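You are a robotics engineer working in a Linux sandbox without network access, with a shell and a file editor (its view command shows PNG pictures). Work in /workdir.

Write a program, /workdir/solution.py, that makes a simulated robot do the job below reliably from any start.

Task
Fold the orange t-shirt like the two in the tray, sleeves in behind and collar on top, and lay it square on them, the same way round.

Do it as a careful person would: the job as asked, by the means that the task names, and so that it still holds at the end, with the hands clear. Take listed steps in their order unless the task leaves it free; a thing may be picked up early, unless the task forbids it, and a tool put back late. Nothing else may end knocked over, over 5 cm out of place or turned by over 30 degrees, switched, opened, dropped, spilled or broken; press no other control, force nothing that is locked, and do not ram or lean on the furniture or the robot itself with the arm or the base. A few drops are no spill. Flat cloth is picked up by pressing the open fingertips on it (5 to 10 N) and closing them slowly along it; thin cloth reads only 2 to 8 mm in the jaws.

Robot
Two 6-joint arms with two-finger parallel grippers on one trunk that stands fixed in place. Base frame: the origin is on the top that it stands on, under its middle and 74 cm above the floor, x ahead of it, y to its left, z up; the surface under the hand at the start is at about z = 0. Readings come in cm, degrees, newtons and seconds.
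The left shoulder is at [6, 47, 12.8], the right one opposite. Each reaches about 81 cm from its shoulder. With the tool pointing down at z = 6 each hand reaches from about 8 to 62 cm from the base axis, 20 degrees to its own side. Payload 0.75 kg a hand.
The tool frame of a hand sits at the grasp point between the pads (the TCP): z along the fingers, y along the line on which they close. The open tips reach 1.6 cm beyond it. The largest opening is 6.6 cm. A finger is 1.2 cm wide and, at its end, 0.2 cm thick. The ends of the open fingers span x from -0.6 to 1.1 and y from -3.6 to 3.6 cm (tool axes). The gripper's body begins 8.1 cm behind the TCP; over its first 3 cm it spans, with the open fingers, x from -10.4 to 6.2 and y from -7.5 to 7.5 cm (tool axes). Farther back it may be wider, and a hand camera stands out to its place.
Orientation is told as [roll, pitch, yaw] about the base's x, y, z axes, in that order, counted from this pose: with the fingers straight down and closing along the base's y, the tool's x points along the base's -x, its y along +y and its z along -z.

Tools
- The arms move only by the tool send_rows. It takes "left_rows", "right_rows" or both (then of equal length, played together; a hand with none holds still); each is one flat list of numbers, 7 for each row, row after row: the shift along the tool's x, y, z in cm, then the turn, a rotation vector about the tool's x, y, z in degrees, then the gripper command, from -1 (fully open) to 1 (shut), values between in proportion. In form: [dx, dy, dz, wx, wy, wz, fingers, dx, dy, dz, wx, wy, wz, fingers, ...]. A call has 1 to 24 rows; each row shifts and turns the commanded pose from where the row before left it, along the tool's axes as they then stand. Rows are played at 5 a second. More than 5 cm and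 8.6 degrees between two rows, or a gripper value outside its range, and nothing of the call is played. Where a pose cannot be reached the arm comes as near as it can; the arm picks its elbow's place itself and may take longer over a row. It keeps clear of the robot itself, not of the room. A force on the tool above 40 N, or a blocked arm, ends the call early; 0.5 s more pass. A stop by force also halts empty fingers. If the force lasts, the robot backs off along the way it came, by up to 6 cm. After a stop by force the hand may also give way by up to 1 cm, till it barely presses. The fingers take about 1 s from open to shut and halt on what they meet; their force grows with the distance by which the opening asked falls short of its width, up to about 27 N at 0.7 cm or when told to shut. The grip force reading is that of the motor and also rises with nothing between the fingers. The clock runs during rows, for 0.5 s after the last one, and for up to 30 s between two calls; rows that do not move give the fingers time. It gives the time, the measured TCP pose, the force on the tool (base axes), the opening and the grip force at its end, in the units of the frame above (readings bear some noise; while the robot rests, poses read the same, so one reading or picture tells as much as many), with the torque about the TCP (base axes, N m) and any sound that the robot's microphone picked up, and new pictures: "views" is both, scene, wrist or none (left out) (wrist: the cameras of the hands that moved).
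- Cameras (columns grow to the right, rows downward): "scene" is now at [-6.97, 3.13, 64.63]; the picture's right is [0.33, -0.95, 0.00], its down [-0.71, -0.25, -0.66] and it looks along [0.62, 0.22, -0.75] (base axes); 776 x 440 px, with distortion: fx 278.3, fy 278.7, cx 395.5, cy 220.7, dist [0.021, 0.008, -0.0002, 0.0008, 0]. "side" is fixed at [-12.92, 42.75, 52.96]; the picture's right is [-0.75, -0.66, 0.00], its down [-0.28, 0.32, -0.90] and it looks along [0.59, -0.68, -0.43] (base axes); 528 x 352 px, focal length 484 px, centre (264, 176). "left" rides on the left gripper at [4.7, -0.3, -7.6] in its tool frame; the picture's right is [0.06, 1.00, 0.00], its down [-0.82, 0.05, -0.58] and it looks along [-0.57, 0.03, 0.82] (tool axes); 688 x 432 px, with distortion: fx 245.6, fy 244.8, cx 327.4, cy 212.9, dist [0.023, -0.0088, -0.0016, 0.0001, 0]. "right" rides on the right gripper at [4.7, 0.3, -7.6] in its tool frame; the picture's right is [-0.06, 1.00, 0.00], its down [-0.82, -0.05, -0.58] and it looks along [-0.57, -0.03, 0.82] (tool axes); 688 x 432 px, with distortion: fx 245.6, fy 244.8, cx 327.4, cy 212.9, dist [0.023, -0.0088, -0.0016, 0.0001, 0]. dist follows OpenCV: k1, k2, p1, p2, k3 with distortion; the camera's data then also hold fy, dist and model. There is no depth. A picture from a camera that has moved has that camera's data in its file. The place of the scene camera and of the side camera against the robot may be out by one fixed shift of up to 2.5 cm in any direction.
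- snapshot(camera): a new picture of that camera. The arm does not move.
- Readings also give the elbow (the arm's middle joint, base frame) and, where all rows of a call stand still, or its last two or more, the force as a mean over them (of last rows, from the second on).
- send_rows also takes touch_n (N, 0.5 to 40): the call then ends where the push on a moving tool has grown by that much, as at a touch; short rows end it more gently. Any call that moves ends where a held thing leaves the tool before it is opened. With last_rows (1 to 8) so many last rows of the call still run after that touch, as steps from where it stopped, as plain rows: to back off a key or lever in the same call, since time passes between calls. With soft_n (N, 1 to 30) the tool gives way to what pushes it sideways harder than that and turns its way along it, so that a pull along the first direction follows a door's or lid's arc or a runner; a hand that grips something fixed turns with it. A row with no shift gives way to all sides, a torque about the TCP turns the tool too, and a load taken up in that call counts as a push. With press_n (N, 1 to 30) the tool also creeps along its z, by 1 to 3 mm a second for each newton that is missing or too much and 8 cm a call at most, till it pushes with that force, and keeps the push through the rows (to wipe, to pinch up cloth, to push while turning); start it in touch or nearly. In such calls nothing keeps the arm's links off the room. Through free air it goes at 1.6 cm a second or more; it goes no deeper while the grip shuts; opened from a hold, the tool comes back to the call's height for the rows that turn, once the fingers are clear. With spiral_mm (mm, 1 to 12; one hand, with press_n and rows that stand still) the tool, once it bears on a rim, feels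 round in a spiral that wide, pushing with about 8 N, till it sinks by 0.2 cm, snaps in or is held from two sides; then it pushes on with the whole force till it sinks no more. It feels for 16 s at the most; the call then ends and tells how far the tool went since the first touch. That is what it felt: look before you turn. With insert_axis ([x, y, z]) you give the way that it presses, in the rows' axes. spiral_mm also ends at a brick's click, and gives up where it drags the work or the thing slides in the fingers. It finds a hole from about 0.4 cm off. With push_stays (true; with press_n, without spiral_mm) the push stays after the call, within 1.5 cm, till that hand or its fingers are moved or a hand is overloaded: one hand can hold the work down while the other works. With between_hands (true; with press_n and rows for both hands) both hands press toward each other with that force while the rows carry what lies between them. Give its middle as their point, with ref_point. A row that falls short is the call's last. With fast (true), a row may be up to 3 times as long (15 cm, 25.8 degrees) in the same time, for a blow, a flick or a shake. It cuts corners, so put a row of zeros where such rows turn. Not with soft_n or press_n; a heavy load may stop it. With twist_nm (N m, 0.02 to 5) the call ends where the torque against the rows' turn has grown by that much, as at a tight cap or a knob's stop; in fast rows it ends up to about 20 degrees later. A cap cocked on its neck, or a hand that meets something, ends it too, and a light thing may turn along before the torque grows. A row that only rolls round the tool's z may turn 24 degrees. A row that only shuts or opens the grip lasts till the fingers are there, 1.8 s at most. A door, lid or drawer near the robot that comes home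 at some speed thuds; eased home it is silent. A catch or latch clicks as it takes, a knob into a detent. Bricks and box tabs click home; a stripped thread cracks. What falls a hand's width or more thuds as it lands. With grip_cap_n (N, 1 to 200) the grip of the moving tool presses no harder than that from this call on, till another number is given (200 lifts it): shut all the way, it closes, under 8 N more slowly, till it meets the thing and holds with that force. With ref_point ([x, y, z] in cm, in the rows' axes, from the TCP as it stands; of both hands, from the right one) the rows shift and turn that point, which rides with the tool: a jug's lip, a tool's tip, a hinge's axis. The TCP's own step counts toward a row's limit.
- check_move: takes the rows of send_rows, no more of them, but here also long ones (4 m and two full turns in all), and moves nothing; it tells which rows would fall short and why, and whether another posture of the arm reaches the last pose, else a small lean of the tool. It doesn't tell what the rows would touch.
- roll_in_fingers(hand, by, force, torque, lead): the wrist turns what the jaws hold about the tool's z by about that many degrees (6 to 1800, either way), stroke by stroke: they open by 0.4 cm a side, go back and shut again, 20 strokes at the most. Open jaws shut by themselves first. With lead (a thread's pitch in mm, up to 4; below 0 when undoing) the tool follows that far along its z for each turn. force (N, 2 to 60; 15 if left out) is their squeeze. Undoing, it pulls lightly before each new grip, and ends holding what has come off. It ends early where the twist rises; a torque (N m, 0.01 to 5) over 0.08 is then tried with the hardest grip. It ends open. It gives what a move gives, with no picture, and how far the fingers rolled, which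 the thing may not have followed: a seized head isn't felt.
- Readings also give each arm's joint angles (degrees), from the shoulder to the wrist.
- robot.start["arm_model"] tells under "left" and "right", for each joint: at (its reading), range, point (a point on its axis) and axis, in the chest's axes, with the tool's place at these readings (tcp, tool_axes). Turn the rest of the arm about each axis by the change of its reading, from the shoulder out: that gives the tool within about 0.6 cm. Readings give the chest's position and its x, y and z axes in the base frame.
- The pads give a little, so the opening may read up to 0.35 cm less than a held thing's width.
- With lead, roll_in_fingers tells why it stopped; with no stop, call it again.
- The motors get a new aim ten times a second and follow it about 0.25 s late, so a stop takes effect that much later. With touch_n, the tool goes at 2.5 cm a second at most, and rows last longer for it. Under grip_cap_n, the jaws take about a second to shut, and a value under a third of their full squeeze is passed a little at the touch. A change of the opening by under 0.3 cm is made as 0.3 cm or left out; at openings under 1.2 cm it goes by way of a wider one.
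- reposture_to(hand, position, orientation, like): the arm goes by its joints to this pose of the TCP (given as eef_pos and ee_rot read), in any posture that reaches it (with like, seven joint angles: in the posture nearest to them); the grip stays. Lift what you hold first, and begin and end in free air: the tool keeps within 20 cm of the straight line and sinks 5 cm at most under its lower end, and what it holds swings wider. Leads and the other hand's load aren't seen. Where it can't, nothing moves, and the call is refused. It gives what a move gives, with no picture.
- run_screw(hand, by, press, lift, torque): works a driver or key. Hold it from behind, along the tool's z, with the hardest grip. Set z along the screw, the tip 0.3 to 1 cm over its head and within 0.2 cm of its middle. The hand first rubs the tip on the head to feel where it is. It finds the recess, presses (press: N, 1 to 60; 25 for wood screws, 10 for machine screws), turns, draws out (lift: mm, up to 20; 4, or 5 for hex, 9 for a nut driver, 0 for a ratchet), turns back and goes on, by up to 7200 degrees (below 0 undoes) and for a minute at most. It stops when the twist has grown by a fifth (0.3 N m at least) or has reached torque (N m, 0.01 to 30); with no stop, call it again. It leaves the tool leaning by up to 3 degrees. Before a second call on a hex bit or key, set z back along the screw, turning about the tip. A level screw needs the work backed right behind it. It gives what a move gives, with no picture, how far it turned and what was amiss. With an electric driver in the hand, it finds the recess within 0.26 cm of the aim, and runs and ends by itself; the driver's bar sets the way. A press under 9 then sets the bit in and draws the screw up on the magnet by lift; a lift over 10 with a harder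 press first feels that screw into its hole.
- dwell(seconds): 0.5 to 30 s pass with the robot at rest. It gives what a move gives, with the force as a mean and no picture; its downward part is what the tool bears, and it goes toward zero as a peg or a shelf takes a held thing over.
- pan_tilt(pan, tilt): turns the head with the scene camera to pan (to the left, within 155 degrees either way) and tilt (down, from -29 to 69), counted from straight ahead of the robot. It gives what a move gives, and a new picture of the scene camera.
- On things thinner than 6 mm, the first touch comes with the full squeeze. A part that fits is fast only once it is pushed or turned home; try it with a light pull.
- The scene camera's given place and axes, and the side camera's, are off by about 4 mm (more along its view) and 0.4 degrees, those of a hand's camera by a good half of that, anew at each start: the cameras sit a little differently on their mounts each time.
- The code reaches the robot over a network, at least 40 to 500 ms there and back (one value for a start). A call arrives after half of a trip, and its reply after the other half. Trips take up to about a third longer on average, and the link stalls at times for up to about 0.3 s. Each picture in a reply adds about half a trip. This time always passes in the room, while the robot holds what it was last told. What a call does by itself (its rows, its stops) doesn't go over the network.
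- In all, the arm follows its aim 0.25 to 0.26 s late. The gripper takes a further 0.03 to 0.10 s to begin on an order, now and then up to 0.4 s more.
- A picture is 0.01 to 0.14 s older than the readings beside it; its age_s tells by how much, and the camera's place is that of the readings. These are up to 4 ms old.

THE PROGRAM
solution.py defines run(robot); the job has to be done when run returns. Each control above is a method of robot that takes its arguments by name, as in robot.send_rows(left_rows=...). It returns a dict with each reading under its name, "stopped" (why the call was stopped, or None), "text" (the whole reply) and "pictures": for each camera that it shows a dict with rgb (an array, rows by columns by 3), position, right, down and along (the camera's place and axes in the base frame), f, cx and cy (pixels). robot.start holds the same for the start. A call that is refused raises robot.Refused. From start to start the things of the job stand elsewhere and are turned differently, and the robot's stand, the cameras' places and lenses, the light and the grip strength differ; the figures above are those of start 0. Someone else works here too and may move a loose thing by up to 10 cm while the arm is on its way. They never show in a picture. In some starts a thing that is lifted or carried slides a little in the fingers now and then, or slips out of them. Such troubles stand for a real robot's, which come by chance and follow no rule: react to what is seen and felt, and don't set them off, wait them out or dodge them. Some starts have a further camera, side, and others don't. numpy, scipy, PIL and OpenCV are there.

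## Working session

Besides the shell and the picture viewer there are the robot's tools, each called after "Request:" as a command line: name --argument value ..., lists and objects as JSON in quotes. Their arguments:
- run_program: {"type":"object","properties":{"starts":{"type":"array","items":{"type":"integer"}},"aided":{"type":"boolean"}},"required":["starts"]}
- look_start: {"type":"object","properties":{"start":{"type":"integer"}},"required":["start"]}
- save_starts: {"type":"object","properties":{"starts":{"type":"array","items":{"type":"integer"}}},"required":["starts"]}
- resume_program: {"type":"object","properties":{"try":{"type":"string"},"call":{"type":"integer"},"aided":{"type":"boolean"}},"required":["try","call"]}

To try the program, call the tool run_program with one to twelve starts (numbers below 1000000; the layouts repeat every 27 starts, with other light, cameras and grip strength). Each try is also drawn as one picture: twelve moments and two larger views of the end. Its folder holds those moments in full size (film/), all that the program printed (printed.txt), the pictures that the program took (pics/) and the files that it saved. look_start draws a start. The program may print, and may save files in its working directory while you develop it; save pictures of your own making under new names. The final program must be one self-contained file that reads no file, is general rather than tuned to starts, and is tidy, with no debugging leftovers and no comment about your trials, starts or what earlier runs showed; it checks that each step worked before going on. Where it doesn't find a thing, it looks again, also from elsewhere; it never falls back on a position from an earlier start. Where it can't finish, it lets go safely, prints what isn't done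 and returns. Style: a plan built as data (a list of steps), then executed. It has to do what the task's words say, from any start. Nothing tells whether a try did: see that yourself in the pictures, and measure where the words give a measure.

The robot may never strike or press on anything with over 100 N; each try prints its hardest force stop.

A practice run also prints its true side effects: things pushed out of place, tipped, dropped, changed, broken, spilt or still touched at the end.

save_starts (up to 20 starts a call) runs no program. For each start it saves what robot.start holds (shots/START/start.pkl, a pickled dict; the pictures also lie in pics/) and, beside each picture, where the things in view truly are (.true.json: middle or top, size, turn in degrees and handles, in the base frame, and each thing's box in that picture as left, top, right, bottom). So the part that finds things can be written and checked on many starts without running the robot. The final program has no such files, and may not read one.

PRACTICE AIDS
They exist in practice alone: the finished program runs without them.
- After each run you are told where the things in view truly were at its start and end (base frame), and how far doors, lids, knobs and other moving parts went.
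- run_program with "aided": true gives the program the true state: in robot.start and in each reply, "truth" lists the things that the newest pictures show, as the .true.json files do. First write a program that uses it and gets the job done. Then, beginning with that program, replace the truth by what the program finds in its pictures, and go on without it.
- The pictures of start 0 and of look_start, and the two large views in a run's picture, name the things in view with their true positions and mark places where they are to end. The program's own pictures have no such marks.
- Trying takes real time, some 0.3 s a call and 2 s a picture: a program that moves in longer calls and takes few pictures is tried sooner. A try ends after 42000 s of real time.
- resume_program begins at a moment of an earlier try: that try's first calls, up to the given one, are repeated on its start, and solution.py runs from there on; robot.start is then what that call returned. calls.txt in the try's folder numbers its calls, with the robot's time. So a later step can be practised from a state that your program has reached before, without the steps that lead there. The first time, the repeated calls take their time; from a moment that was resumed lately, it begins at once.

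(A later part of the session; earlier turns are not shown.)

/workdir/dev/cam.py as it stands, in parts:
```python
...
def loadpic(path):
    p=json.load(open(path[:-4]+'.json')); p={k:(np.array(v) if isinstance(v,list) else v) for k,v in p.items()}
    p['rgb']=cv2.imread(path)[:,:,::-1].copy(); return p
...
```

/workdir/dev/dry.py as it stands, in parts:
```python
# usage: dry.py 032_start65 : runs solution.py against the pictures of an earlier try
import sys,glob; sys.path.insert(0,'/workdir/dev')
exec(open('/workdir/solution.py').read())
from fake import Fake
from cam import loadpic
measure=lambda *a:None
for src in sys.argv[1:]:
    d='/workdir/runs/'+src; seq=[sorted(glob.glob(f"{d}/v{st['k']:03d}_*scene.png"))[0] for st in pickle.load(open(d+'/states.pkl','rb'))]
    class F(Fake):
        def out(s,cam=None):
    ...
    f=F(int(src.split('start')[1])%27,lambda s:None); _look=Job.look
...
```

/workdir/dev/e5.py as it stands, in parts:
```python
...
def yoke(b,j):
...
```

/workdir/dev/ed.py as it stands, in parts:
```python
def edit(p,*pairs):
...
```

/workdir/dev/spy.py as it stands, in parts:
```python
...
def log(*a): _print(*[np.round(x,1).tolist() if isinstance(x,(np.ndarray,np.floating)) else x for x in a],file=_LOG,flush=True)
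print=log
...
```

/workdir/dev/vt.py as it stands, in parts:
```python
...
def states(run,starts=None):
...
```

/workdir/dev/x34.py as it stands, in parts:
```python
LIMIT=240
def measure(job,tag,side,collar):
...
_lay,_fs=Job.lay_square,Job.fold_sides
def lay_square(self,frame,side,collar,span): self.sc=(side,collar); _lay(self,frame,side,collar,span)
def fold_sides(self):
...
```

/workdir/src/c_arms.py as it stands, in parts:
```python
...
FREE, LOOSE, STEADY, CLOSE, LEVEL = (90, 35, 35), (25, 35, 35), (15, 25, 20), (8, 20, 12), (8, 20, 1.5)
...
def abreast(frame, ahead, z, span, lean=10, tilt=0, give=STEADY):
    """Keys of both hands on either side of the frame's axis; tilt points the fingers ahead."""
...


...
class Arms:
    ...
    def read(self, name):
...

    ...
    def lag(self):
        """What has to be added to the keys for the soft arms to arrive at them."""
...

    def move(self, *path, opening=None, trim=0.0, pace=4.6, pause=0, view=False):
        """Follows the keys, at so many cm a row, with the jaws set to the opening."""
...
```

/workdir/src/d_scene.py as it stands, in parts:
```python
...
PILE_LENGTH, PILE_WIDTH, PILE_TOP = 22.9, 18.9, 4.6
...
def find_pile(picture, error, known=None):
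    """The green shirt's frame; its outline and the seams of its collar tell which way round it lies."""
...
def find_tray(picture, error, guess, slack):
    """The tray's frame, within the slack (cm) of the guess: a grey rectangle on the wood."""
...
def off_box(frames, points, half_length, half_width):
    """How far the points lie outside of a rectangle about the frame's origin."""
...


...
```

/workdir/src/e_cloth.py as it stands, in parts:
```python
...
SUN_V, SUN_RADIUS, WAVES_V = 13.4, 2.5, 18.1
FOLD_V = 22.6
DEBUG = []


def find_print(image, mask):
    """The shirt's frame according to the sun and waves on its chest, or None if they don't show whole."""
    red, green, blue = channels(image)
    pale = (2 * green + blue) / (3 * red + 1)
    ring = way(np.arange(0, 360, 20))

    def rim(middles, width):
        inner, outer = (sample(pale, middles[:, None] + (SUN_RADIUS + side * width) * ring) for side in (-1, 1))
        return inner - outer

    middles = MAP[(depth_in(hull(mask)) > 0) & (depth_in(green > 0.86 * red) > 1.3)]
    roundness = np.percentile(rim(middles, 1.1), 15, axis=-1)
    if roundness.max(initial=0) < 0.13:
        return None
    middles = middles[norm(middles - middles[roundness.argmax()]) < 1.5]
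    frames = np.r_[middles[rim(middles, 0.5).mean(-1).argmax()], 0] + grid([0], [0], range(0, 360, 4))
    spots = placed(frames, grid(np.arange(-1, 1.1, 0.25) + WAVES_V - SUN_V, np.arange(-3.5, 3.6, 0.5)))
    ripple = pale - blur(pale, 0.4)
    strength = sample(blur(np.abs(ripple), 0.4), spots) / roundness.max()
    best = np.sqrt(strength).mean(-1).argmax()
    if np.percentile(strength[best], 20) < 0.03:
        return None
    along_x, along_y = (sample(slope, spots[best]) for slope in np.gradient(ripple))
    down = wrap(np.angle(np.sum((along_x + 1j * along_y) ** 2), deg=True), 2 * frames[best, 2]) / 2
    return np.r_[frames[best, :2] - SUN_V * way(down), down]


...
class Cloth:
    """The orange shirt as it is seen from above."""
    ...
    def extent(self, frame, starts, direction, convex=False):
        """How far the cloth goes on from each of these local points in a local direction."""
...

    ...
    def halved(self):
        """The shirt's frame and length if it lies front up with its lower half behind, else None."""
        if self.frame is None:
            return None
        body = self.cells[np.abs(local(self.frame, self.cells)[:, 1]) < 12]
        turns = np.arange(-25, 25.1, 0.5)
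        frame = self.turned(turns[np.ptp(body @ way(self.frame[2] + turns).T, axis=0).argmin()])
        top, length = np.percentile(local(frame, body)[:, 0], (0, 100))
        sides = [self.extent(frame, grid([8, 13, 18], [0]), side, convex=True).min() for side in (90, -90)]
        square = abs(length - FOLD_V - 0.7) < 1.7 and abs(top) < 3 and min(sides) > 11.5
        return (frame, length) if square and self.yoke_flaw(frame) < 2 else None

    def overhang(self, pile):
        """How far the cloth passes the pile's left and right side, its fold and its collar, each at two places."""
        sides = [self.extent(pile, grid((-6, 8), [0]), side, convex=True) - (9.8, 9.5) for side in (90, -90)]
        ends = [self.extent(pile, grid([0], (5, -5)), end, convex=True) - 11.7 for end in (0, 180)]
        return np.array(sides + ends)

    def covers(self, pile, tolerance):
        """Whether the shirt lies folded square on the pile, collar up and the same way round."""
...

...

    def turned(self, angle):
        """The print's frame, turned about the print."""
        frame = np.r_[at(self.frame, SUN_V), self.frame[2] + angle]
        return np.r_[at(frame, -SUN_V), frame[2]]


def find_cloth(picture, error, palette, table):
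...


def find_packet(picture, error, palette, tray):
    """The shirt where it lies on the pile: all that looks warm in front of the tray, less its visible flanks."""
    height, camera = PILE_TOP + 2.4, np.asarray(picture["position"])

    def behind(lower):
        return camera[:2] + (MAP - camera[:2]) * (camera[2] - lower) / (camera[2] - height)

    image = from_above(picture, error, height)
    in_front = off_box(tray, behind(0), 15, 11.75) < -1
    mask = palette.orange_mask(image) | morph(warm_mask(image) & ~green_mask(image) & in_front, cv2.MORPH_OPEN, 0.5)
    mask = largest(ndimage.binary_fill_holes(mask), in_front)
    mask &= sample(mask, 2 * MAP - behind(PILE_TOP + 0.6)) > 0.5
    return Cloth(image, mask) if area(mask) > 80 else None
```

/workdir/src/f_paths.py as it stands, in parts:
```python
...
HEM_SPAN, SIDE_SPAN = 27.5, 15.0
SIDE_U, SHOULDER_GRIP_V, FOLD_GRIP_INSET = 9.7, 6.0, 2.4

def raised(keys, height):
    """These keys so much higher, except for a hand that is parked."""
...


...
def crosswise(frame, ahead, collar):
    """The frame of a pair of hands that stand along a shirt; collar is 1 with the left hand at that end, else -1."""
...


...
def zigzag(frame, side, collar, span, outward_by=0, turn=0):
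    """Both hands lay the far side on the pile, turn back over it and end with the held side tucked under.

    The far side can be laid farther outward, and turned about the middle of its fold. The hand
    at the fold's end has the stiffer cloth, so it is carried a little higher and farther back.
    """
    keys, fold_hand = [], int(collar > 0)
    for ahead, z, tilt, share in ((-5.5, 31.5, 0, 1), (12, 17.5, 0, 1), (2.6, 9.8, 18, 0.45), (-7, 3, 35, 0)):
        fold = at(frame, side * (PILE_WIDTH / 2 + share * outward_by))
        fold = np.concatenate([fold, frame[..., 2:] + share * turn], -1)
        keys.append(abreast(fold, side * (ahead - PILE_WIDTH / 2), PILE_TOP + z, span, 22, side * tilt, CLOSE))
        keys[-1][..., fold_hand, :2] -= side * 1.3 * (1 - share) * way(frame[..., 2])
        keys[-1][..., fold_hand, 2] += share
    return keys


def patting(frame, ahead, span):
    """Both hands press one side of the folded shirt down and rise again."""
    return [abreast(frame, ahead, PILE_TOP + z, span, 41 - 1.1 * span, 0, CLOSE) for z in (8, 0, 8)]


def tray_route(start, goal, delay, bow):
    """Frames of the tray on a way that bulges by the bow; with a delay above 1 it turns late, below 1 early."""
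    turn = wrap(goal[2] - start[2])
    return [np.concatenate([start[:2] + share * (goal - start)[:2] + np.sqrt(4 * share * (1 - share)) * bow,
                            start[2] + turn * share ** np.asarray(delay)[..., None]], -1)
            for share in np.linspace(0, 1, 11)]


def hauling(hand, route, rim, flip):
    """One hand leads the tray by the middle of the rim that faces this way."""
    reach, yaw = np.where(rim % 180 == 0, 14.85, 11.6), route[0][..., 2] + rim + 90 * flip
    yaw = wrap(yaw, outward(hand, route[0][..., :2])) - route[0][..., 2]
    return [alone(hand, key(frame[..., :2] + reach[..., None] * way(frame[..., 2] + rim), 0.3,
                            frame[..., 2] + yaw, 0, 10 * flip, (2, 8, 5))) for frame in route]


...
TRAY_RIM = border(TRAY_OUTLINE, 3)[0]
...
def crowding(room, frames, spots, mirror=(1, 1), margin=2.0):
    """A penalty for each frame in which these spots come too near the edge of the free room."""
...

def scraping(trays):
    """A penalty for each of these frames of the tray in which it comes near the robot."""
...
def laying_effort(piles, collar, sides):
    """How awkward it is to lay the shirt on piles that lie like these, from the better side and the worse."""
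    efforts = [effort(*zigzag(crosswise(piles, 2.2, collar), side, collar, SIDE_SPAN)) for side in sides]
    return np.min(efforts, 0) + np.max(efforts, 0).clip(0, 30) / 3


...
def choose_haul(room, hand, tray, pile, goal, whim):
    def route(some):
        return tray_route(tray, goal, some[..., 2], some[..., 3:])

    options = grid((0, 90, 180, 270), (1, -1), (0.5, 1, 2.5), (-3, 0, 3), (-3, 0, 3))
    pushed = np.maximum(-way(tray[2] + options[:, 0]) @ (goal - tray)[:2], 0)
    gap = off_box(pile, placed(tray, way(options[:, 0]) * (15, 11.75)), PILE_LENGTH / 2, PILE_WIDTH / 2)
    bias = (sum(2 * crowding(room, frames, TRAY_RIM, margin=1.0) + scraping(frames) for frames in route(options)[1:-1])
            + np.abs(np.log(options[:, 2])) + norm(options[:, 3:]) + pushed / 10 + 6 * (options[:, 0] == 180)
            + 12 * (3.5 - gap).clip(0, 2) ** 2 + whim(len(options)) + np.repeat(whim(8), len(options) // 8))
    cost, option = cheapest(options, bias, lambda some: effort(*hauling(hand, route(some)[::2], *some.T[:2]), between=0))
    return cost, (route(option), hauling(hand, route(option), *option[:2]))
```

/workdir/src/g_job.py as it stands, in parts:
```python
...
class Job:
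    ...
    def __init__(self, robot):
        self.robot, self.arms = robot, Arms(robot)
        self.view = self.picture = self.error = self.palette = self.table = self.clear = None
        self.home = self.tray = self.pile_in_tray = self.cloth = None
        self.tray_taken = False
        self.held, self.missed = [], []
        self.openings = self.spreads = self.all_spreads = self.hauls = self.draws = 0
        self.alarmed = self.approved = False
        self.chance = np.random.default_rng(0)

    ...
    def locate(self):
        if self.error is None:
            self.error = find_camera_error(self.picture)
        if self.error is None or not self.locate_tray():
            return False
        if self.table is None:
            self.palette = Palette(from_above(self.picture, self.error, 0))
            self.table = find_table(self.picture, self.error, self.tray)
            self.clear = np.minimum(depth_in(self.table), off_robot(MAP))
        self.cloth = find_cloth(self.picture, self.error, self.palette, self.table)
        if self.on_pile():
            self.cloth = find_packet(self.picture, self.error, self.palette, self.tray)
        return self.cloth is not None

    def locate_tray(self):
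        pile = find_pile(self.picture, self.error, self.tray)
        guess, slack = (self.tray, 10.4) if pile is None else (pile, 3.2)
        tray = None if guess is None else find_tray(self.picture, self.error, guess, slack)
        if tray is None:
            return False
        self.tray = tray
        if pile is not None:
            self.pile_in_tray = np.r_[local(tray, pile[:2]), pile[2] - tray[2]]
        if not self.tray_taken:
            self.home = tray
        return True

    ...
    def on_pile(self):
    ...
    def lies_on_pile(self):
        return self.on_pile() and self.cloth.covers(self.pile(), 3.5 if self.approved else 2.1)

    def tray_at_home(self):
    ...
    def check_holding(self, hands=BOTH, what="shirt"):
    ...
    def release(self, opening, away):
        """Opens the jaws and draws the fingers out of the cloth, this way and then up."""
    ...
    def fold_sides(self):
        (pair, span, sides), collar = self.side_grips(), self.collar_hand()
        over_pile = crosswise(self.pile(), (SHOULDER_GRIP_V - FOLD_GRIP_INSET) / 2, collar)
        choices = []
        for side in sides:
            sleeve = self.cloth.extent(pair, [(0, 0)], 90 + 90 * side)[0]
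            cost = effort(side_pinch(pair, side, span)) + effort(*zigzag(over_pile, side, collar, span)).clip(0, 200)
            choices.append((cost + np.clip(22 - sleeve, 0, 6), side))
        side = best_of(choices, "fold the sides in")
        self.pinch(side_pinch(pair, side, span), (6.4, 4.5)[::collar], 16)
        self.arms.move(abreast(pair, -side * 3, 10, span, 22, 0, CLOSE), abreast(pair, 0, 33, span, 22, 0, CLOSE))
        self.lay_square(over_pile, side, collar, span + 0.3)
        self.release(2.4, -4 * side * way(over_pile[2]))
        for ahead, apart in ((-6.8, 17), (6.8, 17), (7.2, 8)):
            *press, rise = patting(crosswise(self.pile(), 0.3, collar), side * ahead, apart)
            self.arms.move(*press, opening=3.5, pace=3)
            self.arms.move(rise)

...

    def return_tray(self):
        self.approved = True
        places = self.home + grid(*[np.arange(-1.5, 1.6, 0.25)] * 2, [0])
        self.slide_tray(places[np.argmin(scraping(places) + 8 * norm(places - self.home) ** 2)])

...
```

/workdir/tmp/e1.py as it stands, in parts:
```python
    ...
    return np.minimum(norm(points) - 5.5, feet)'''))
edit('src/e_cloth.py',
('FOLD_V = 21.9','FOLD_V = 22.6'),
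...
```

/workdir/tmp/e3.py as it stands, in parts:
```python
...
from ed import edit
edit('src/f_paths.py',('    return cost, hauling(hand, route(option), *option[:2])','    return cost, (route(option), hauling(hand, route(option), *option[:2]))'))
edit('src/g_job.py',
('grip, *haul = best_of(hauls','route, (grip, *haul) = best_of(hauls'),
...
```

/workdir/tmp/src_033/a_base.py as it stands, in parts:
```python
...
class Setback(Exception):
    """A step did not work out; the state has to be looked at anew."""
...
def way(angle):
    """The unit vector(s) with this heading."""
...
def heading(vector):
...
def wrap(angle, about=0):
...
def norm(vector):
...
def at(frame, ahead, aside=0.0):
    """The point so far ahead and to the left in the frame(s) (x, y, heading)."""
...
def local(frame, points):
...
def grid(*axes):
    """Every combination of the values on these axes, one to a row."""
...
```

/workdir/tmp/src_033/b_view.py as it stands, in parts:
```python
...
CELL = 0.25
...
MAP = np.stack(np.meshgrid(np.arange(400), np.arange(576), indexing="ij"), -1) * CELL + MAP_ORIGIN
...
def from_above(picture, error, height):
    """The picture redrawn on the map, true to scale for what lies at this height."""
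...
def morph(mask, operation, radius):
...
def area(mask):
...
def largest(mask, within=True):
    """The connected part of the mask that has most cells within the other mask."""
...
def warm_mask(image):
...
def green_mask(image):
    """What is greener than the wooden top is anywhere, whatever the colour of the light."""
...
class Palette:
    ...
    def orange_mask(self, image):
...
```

```bash
cd /workdir && cp -r src tmp/src_034 && cat > tmp/e4.py <<'E'
import sys; sys.path.insert(0,'dev')
from ed import edit
edit('src/e_cloth.py',
('''        return (frame, length) if square and self.yoke_flaw(frame) < 2 else None
''','''        neck, misshape = self.neck(np.r_[at(frame, 11), frame[2]])
        return (frame, length) if square and self.yoke_flaw(frame) < 2 and abs(neck) < 1.8 and misshape < 0.7 else None
'''),
('    def overhang','    def turned','''    def neck(self, frame):
        """How far to the left of the frame's axis the collar lies, and by how much its outline is out of shape."""
        across, shifts = np.arange(-7, 7.1, 0.5), np.arange(-4, 4.1, CELL)
        tops = np.array([self.extent(frame, grid([0], across + shift), 180) + yoke(across) for shift in shifts])
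        misshape = (tops - 0.7 * np.outer(tops @ across / (across @ across), across)).std(-1)
        return shifts[misshape.argmin()], misshape.min()

    def margins(self, pile):
        """How far the cloth passes the pile's left and right side, its fold and its collar, all along each."""
        stations = np.arange(-7, 7.1)
        sides = [self.extent(pile, grid(stations + 1, [0]), side) - PILE_WIDTH / 2 - BULGE for side in (90, -90)]
        fold, top = (self.extent(pile, grid([0], -stations), end) - PILE_LENGTH / 2 for end in (0, 180))
        return np.array(sides + [fold - BULGE, top + yoke(stations) - CELL])

    def untidiness(self, pile):
        """The ways in which the folded shirt differs from the pile under it, as shares of what is allowed."""
        if self.frame is None or abs(wrap(self.frame[2] - pile[2])) > 25:
            return {"place": np.inf, "shape": np.inf}
        margins, (neck, misshape) = self.margins(pile), self.neck(pile)
        edges = np.median(margins, -1)
        DEBUG[:] = *edges, margins.max(), (margins.T - edges).max(), margins.min(), neck, misshape
        return {"place": max(np.abs(edges).max() / 2.2, np.abs(edges[::2] + edges[1::2]).max() / 2.5),
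                "shape": max(margins.max() / 1.7, (margins.T - edges).max() / 1.8, -margins.min() / 3.2,
                             abs(neck) / 2.2, misshape / 0.7)}

    def yoke_flaw(self, frame):
        """By how much the collar and the shoulders fall short of their outline."""
        across = np.arange(-10, 10.1)
        return (10 - self.extent(frame, grid([10], across), 180) - yoke(across).clip(0.5)).max() - 1

'''),
('FOLD_V = 22.6\n','FOLD_V = 22.6\nBULGE = 0.5\n'),
('def find_print','''def yoke(across):
    """How far the shirt's upper edge lies below the collar's peaks, so far from its middle."""
    return np.interp(np.abs(across), (0, 2.5, 5.4, 14.8), (1.2, 1, 0, 4))


def find_print'''),
('def find_packet','','''def find_packet(picture, error, palette, tray, loft=1.0):
    """The shirt where it lies on the pile, thickest at its fold; all that looks warm in front of the tray is of it."""
    camera = np.asarray(picture["position"])
    image = from_above(picture, error, PILE_TOP + loft * (1 + 0.07 * local(tray, MAP)[..., 0].clip(-11, 11)))
    behind = camera[:2] + (MAP - camera[:2]) * camera[2] / (camera[2] - PILE_TOP - loft)
    in_front = off_box(tray, behind, 15, 11.75) < -1
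    mask = palette.orange_mask(image) | morph(warm_mask(image) & ~green_mask(image) & in_front, cv2.MORPH_OPEN, 0.5)
    mask = largest(ndimage.binary_fill_holes(mask), in_front)
    return Cloth(image, mask) if area(mask) > 80 else None


'''))
edit('src/f_paths.py',
('= 9.7, 6.0, 2.4','= 9.3, 6.0, 2.4'),
('((-5.5, 31.5, 0, 1), (12, 17.5, 0, 1), (2.6, 9.8, 18, 0.45), (-7, 3, 35, 0))','((-5.6, 31, 0, 1), (11.9, 17, 0, 1), (2.6, 9.6, 18, 0.45), (-6.7, 3, 35, 0))'),
('def patting','def tray_route','''def patting(frame, ahead, span, z):
    """Both hands press one side of the folded shirt down and rise again."""
    return [abreast(frame, ahead, PILE_TOP + height, span, 41 - 1.1 * span, 0, CLOSE) for height in (8, z, 8)]


'''),
('def hauling','''def trailed(route, rim):
    """Where the tray really goes: it swings in behind the hand at this rim, as far as the soft grip lets it."""
    frames, grip = route[:1], (way(rim) * (15, 11.75)).T
    for frame in route[1:]:
        hand, tail = at(frame, *grip), at(frames[-1], *(-8 * way(rim).T))
        angle = frame[:, 2] + wrap(heading(hand - tail) - rim - frame[:, 2]).clip(-12, 12)
        frames.append(np.c_[at(np.c_[hand, angle], *-grip), angle])
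    return frames


def hauling'''),
('''    bias = (sum(2 * crowding(room, frames, TRAY_RIM, margin=1.0) + scraping(frames) for frames in route(options)[1:-1])
''','''    really = trailed(route(options), options[:, 0])
    bias = (sum(crowding(room, frames, TRAY_RIM, margin=1.0) + scraping(frames) for frames in route(options) + really)
            + (wrap(really[-1][:, 2] - goal[2]) / 4) ** 2
'''))
edit('src/g_job.py',
('self.hauls = self.draws = 0','self.hauls = self.draws = self.packets = 0'),
('not self.locate_tray():','not self.locate_tray(self.picture):'),
('''    def locate_tray(self):
        pile = find_pile(self.picture,''','''    def locate_tray(self, picture):
        pile = find_pile(picture,'''),
('find_tray(self.picture, self.error, guess','find_tray(picture, self.error, guess'),
('''        return self.on_pile() and self.cloth.covers(self.pile(), 3.5 if self.approved else 2.1)
''','''        """The shape is judged from near, the less strictly the more tries it has taken; later only the place."""
        if not self.on_pile():
            return False
        faults = self.cloth.untidiness(self.pile())
        return faults["place"] < 1.1 if self.approved else max(faults.values()) < 0.8 + 0.08 * self.packets
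'''),
('''        over_pile = crosswise(self.pile(), (SHOULDER_GRIP_V - FOLD_GRIP_INSET) / 2, collar)
        choices''','''        over_pile = crosswise(self.pile(), HANDS_V, collar)
        choices'''),
('        self.lay_square(over_pile','    def return_tray','''        self.lay_square(side, collar, span + 0.3)
        self.release(2.4, -4 * side * way(over_pile[2]))
        self.packets += 1
        for ahead, apart, z in ((-6.6, 17, 0.2), (6.6, 17, 0.1), (6.8, 8, 0.7)):
            *press, rise = patting(crosswise(self.pile(), 0.3, collar), side * ahead, apart, z)
            self.arms.move(*press, opening=3.5, pace=3)
            self.arms.move(rise)

    def lay_square(self, side, collar, span):
        """Lays the hanging shirt on the pile, and lifts it and lays it anew while its edges miss the pile's."""
        far = int(side != collar)
        aim = np.zeros(3)
        for tolerance in (0.55, 0.65, 0.8, 1.0, 1.3, np.inf):
            pile = self.pile()
            aimed = crosswise(pile, HANDS_V + aim[2], collar)
            touch, turn, middle, end = zigzag(aimed, side, collar, span, aim[0], aim[1] * side * collar)
            self.arms.move(raised(touch, 5), raised(touch, 1), pause=3)
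            self.check_holding()
            self.arms.move(touch, turn, trim=self.arms.lag() * (0.5, 0.5, 1), pace=2.5)
            self.arms.move(middle, end, trim=self.arms.lag() * (0, 0, 1), pace=2.5)
            self.arms.move(trim=self.arms.lag(), view=True)
            picture = self.arms.reading["pictures"]["scene"]
            self.locate_tray(picture)
            packet = find_packet(picture, self.error, self.palette, self.tray, loft=1.8)
            if packet is None:
                raise Setback("the shirt doesn't show on the pile")
            margins = packet.margins(self.pile())
            upper, lower, top = margins[far, :6].mean(), margins[far, -6:].mean(), margins[3, 7 * far:][:8].mean()
            misses = np.array([(upper + lower) / 2 + 0.3, (lower - upper) / 2, -top])
            log("LAY", side, collar, aim, misses)
            if np.abs(misses).max() < tolerance:
                return
            if norm(pile[:2] - self.pile()[:2]) < 1:
                aim = np.clip(aim - misses * (1.3, 5, 0.7), (-4, -15, -2.5), (5, 15, 2.5))
            self.arms.move(*(abreast(aimed, 2 * side, PILE_TOP + z, span - 1.3, 22, 0, CLOSE) for z in (14, 26)))

'''))
edit('src/f_paths.py',('= 9.3, 6.0, 2.4\n','= 9.3, 6.0, 2.4\nHANDS_V = (SHOULDER_GRIP_V - FOLD_GRIP_INSET) / 2\n'),('crosswise(piles, 2.2, collar)','crosswise(piles, HANDS_V, collar)'))
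edit('dev/x34.py',('def lay_square(self,frame,side,collar,span): self.sc=(side,collar); _lay(self,frame,side,collar,span)','def lay_square(self,side,collar,span): self.sc=(side,collar); _lay(self,side,collar,span)'),('LIMIT=240','LIMIT=480; NOREDO=False'))
E
python3 tmp/e4.py; cat > dev/judge.py <<'E'
# usage: judge.py RUN..: the present checks on the pictures of earlier tries
exec(open('/workdir/dev/vt.py').read())
np.set_printoptions(precision=1,suppress=True,sign=' ',floatmode='fixed',linewidth=200)
for run in sys.argv[1:]:
  for st in states(run):
    p=None
    if st['act']=='fold_half':
        c=find_cloth(loadpic(st['f']),st['error'],st['pal'],st['table'])
        if st['halved']: F=st['halved'][0]; print(st['id'],'half',np.array(c.neck(np.r_[at(F,11),F[2]])),local(F,st['truth']['orange t-shirt']['neck'][:2]) if st['truth'] else '',c.halved() is not None)
    if st.get('on_pile'):
        c=find_packet(loadpic(st['f']),st['error'],st['pal'],st['tray']); P=np.r_[at(st['tray'],*st['pile_in_tray'][:2]),st['tray'][2]+st['pile_in_tray'][2]]; DEBUG[:]=[]
        print('   ',st['id'],st['act'][:4],{k:round(float(v),2) for k,v in c.untidiness(P).items()},np.array(DEBUG))
E
python3 dev/judge.py 033 034; dev/build.sh dev/x34.py && python3 dev/dry.py 034_start85 034_start87 2>&1 | cut -c1-200
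```

```text
57:61 half [ 1.0  0.2] [ 0.2  1.4] True
58:36 half [-4.0  0.4] [ 1.4  0.1] False
    58:96 fold {'place': 0.16, 'shape': 1.55} [-0.2 -0.2 -0.2 -0.1  0.8  1.0 -4.9 -1.2  0.4]
62:26 half [-3.5  0.4] [ 0.8  0.1] False
    62:72 fold {'place': 0.36, 'shape': 0.76} [ 0.8 -0.2 -0.4 -0.1  1.3  0.5 -1.1  0.0  0.3]
66:26 half [-0.5  0.2] [ 1.1 -0.6] True
68:34 half [ 0.8  0.3] [ 0.7  0.5] False
    68:80 fold {'place': 0.46, 'shape': 0.69} [-0.9  0.3  0.1 -1.0  0.6  0.8 -2.2  0.2  0.3]
70:34 half [-0.2  0.2] [ 1.0 -0.7] True
    70:80 fold {'place': 0.59, 'shape': 0.91} [-0.4 -0.4  1.3 -1.0  1.6  0.5 -2.0 -0.2  0.4]
73:34 half [ 0.2  0.2] [ 0.5  0.1] True
    73:80 fold {'place': 1.27, 'shape': 1.94} [-0.4 -0.2  2.8 -1.0  3.3  0.9 -2.0  0.8  0.3]
78:34 half [ 0.0  0.2] [ 1.0 -0.3] True
    78:80 fold {'place': 0.54, 'shape': 0.55} [-0.2 -0.2  0.1 -1.2  0.6  0.8 -1.8  0.0  0.4]
79:34 half [ 0.0  0.3] [ 1.1 -0.0] True
    79:80 fold {'place': 0.36, 'shape': 0.91} [-0.4  0.8 -0.4 -0.1  1.6  1.2 -1.7 -2.0  0.2]
80:41 half [ 0.5  0.4] [-0.4  0.7] True
    80:84 fold {'place': 0.4, 'shape': 1.2} [-0.2 -0.2 -0.7  0.9  2.0  1.2 -1.2  1.0  0.3]
81:26 half [ 0.5  0.1] [ 0.8  0.7] True
    81:55 fold {'place': 0.55, 'shape': 0.61} [ 0.1  0.3 -1.2  0.2  1.0  1.0 -1.4  0.8  0.2]
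    81:62 retu {'place': 0.43, 'shape': 0.62} [ 0.6 -0.2 -0.9  0.2  1.1  1.0 -1.4  1.2  0.2]
82:35 half [ 0.8  0.2] [ 1.0  0.5] True
    82:64 fold {'place': 0.66, 'shape': 1.25} [-0.4  0.6 -1.4  0.7  1.9  2.2 -1.7  1.5  0.2]
    82:71 retu {'place': 0.66, 'shape': 1.25} [-0.2  0.1 -1.4  0.7  1.5  2.2 -1.9  1.2  0.2]
83:27 half [ 0.0  0.1] [ 0.9 -0.1] True
    83:56 fold {'place': 0.64, 'shape': 1.1} [ 0.1  0.8  0.3  1.3  1.9  0.8 -0.9 -0.2  0.2]
    83:63 retu {'place': 0.59, 'shape': 1.2} [ 0.1  0.8  0.3  1.2  2.0  0.9 -1.2  0.0  0.3]
85:34 half [ 0.0  0.1] [ 1.2  0.0] True
    85:70 fold {'place': 0.66, 'shape': 0.91} [ 0.3  0.6 -1.4  1.3  1.6  1.2 -1.7  1.0  0.1]
    85:77 retu {'place': 0.43, 'shape': 0.83} [ 0.6  0.1 -0.9  0.8  1.3  1.5 -1.4  0.8  0.3]
86:27 half [-0.5  0.3] [ 0.7 -0.7] True
    86:61 fold {'place': 0.64, 'shape': 0.76} [ 0.8  0.8  0.1 -0.7  1.3  0.5 -1.0 -0.2  0.2]
87:26 half [ 1.0  0.1] [ 1.4  0.5] True
    87:56 fold {'place': 1.5, 'shape': 3.19} [  3.3  -2.7  -1.4   1.1   3.6   1.2 -10.2   3.8   0.7]
88:34 half [-0.5  0.1] [ 0.9 -0.4] True
    88:63 fold {'place': 0.64, 'shape': 1.06} [ 0.3  1.3 -1.2  0.7  1.8  1.0 -1.4 -0.8  0.2]
    88:70 retu {'place': 0.54, 'shape': 0.9} [ 0.6  0.8 -0.4  0.3  1.5  1.2 -0.9 -0.5  0.3]
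89:26 half [-0.2  0.2] [ 1.2 -0.3] True
    89:55 fold {'place': 0.55, 'shape': 0.7} [ 0.8  0.6 -1.2  0.7  1.2  0.5 -1.7  0.2  0.2]
    89:62 retu {'place': 0.55, 'shape': 0.85} [-0.4  0.8 -1.2  0.7  1.4  1.0 -1.7 -0.2  0.2]
90:27 half [ 0.5  0.1] [ 1.1  0.6] True
    90:52 fold {'place': 0.25, 'shape': 0.62} [-0.2  0.6  0.3 -0.3  1.1  1.0 -1.3  1.0  0.2]
91:57 half [-2.8  0.3] [ 1.2 -2.8] False
    91:91 fold {'place': 0.74, 'shape': 1.5} [ 0.3  1.6 -0.2 -0.0  2.6  1.4 -1.7 -2.8  0.4]
94:39 half [ 0.2  0.2] [ 0.6  0.2] True
    94:68 fold {'place': 0.74, 'shape': 1.69} [-0.7  0.8 -0.7  1.6  2.9  1.5 -1.4  1.8  0.3]
    94:75 retu {'place': 0.77, 'shape': 1.69} [-0.4  0.8 -0.7  1.7  2.9  1.5 -1.4  1.5  0.2]
search cpu 0.6 sim 3 [1, 1, 0, 0, 0, 0, 0, 0] [33.7, 36.7, 8.8]
open_out cpu 1.4 sim 19 [1, 1, 1, 0, 0, 0, 0, 0] [33.7, 36.7, 8.8]
spread cpu 1.3 sim 19 [1, 1, 1, 0, 0, 0, 0, 0] [33.7, 36.7, 8.8]
spread cpu 1.3 sim 19 [1, 1, 0, 1, 0, 0, 0, 0] [33.7, 36.7, 8.8]
fold_half cpu 2.2 sim 18 [1, 1, 0, 0, 1, 0, 0, 0] [33.7, 36.7, 8.8]
draw_tray cpu 1.6 sim 18 [1, 1, 0, 0, 1, 0, 0, 0] [34.0, 37.5, 17.2]
draw_tray cpu 1.6 sim 18 [1, 0, 0, 0, 1, 1, 0, 0] [31.5, 21.9, 60.7]
Setback while trying to fold the sleeves in behind and lay the shirt on the pile: the shirt doesn't show on the pile
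fold_sides cpu 1.7 sim 25 [1, 0, 0, 0, 0, 0, 0, 0] [31.5, 22.1, 60.8]
make_room cpu 1.9 sim 12 [1, 1, 0, 0, 0, 0, 0, 0] [34.3, 35.6, 11.3]
search cpu 0.5 sim 3 [1, 1, 0, 0, 0, 0, 0, 0] [36.8, 35.3, -8.2]
open_out cpu 1.4 sim 19 [1, 1, 1, 0, 0, 0, 0, 0] [36.8, 35.3, -8.2]
spread cpu 1.2 sim 19 [1, 1, 1, 1, 0, 0, 0, 0] [36.8, 35.3, -8.2]
fold_half cpu 2.1 sim 19 [1, 1, 0, 0, 1, 0, 0, 0] [36.8, 35.3, -8.2]
draw_tray cpu 1.6 sim 18 [1, 0, 0, 0, 1, 1, 0, 0] [31.2, 22.8, 57.9]
Setback while trying to fold the sleeves in behind and lay the shirt on the pile: the shirt doesn't show on the pile
fold_sides cpu 1.7 sim 25 [1, 0, 0, 0, 0, 0, 0, 0] [33.9, 20.4, 54.5]
```

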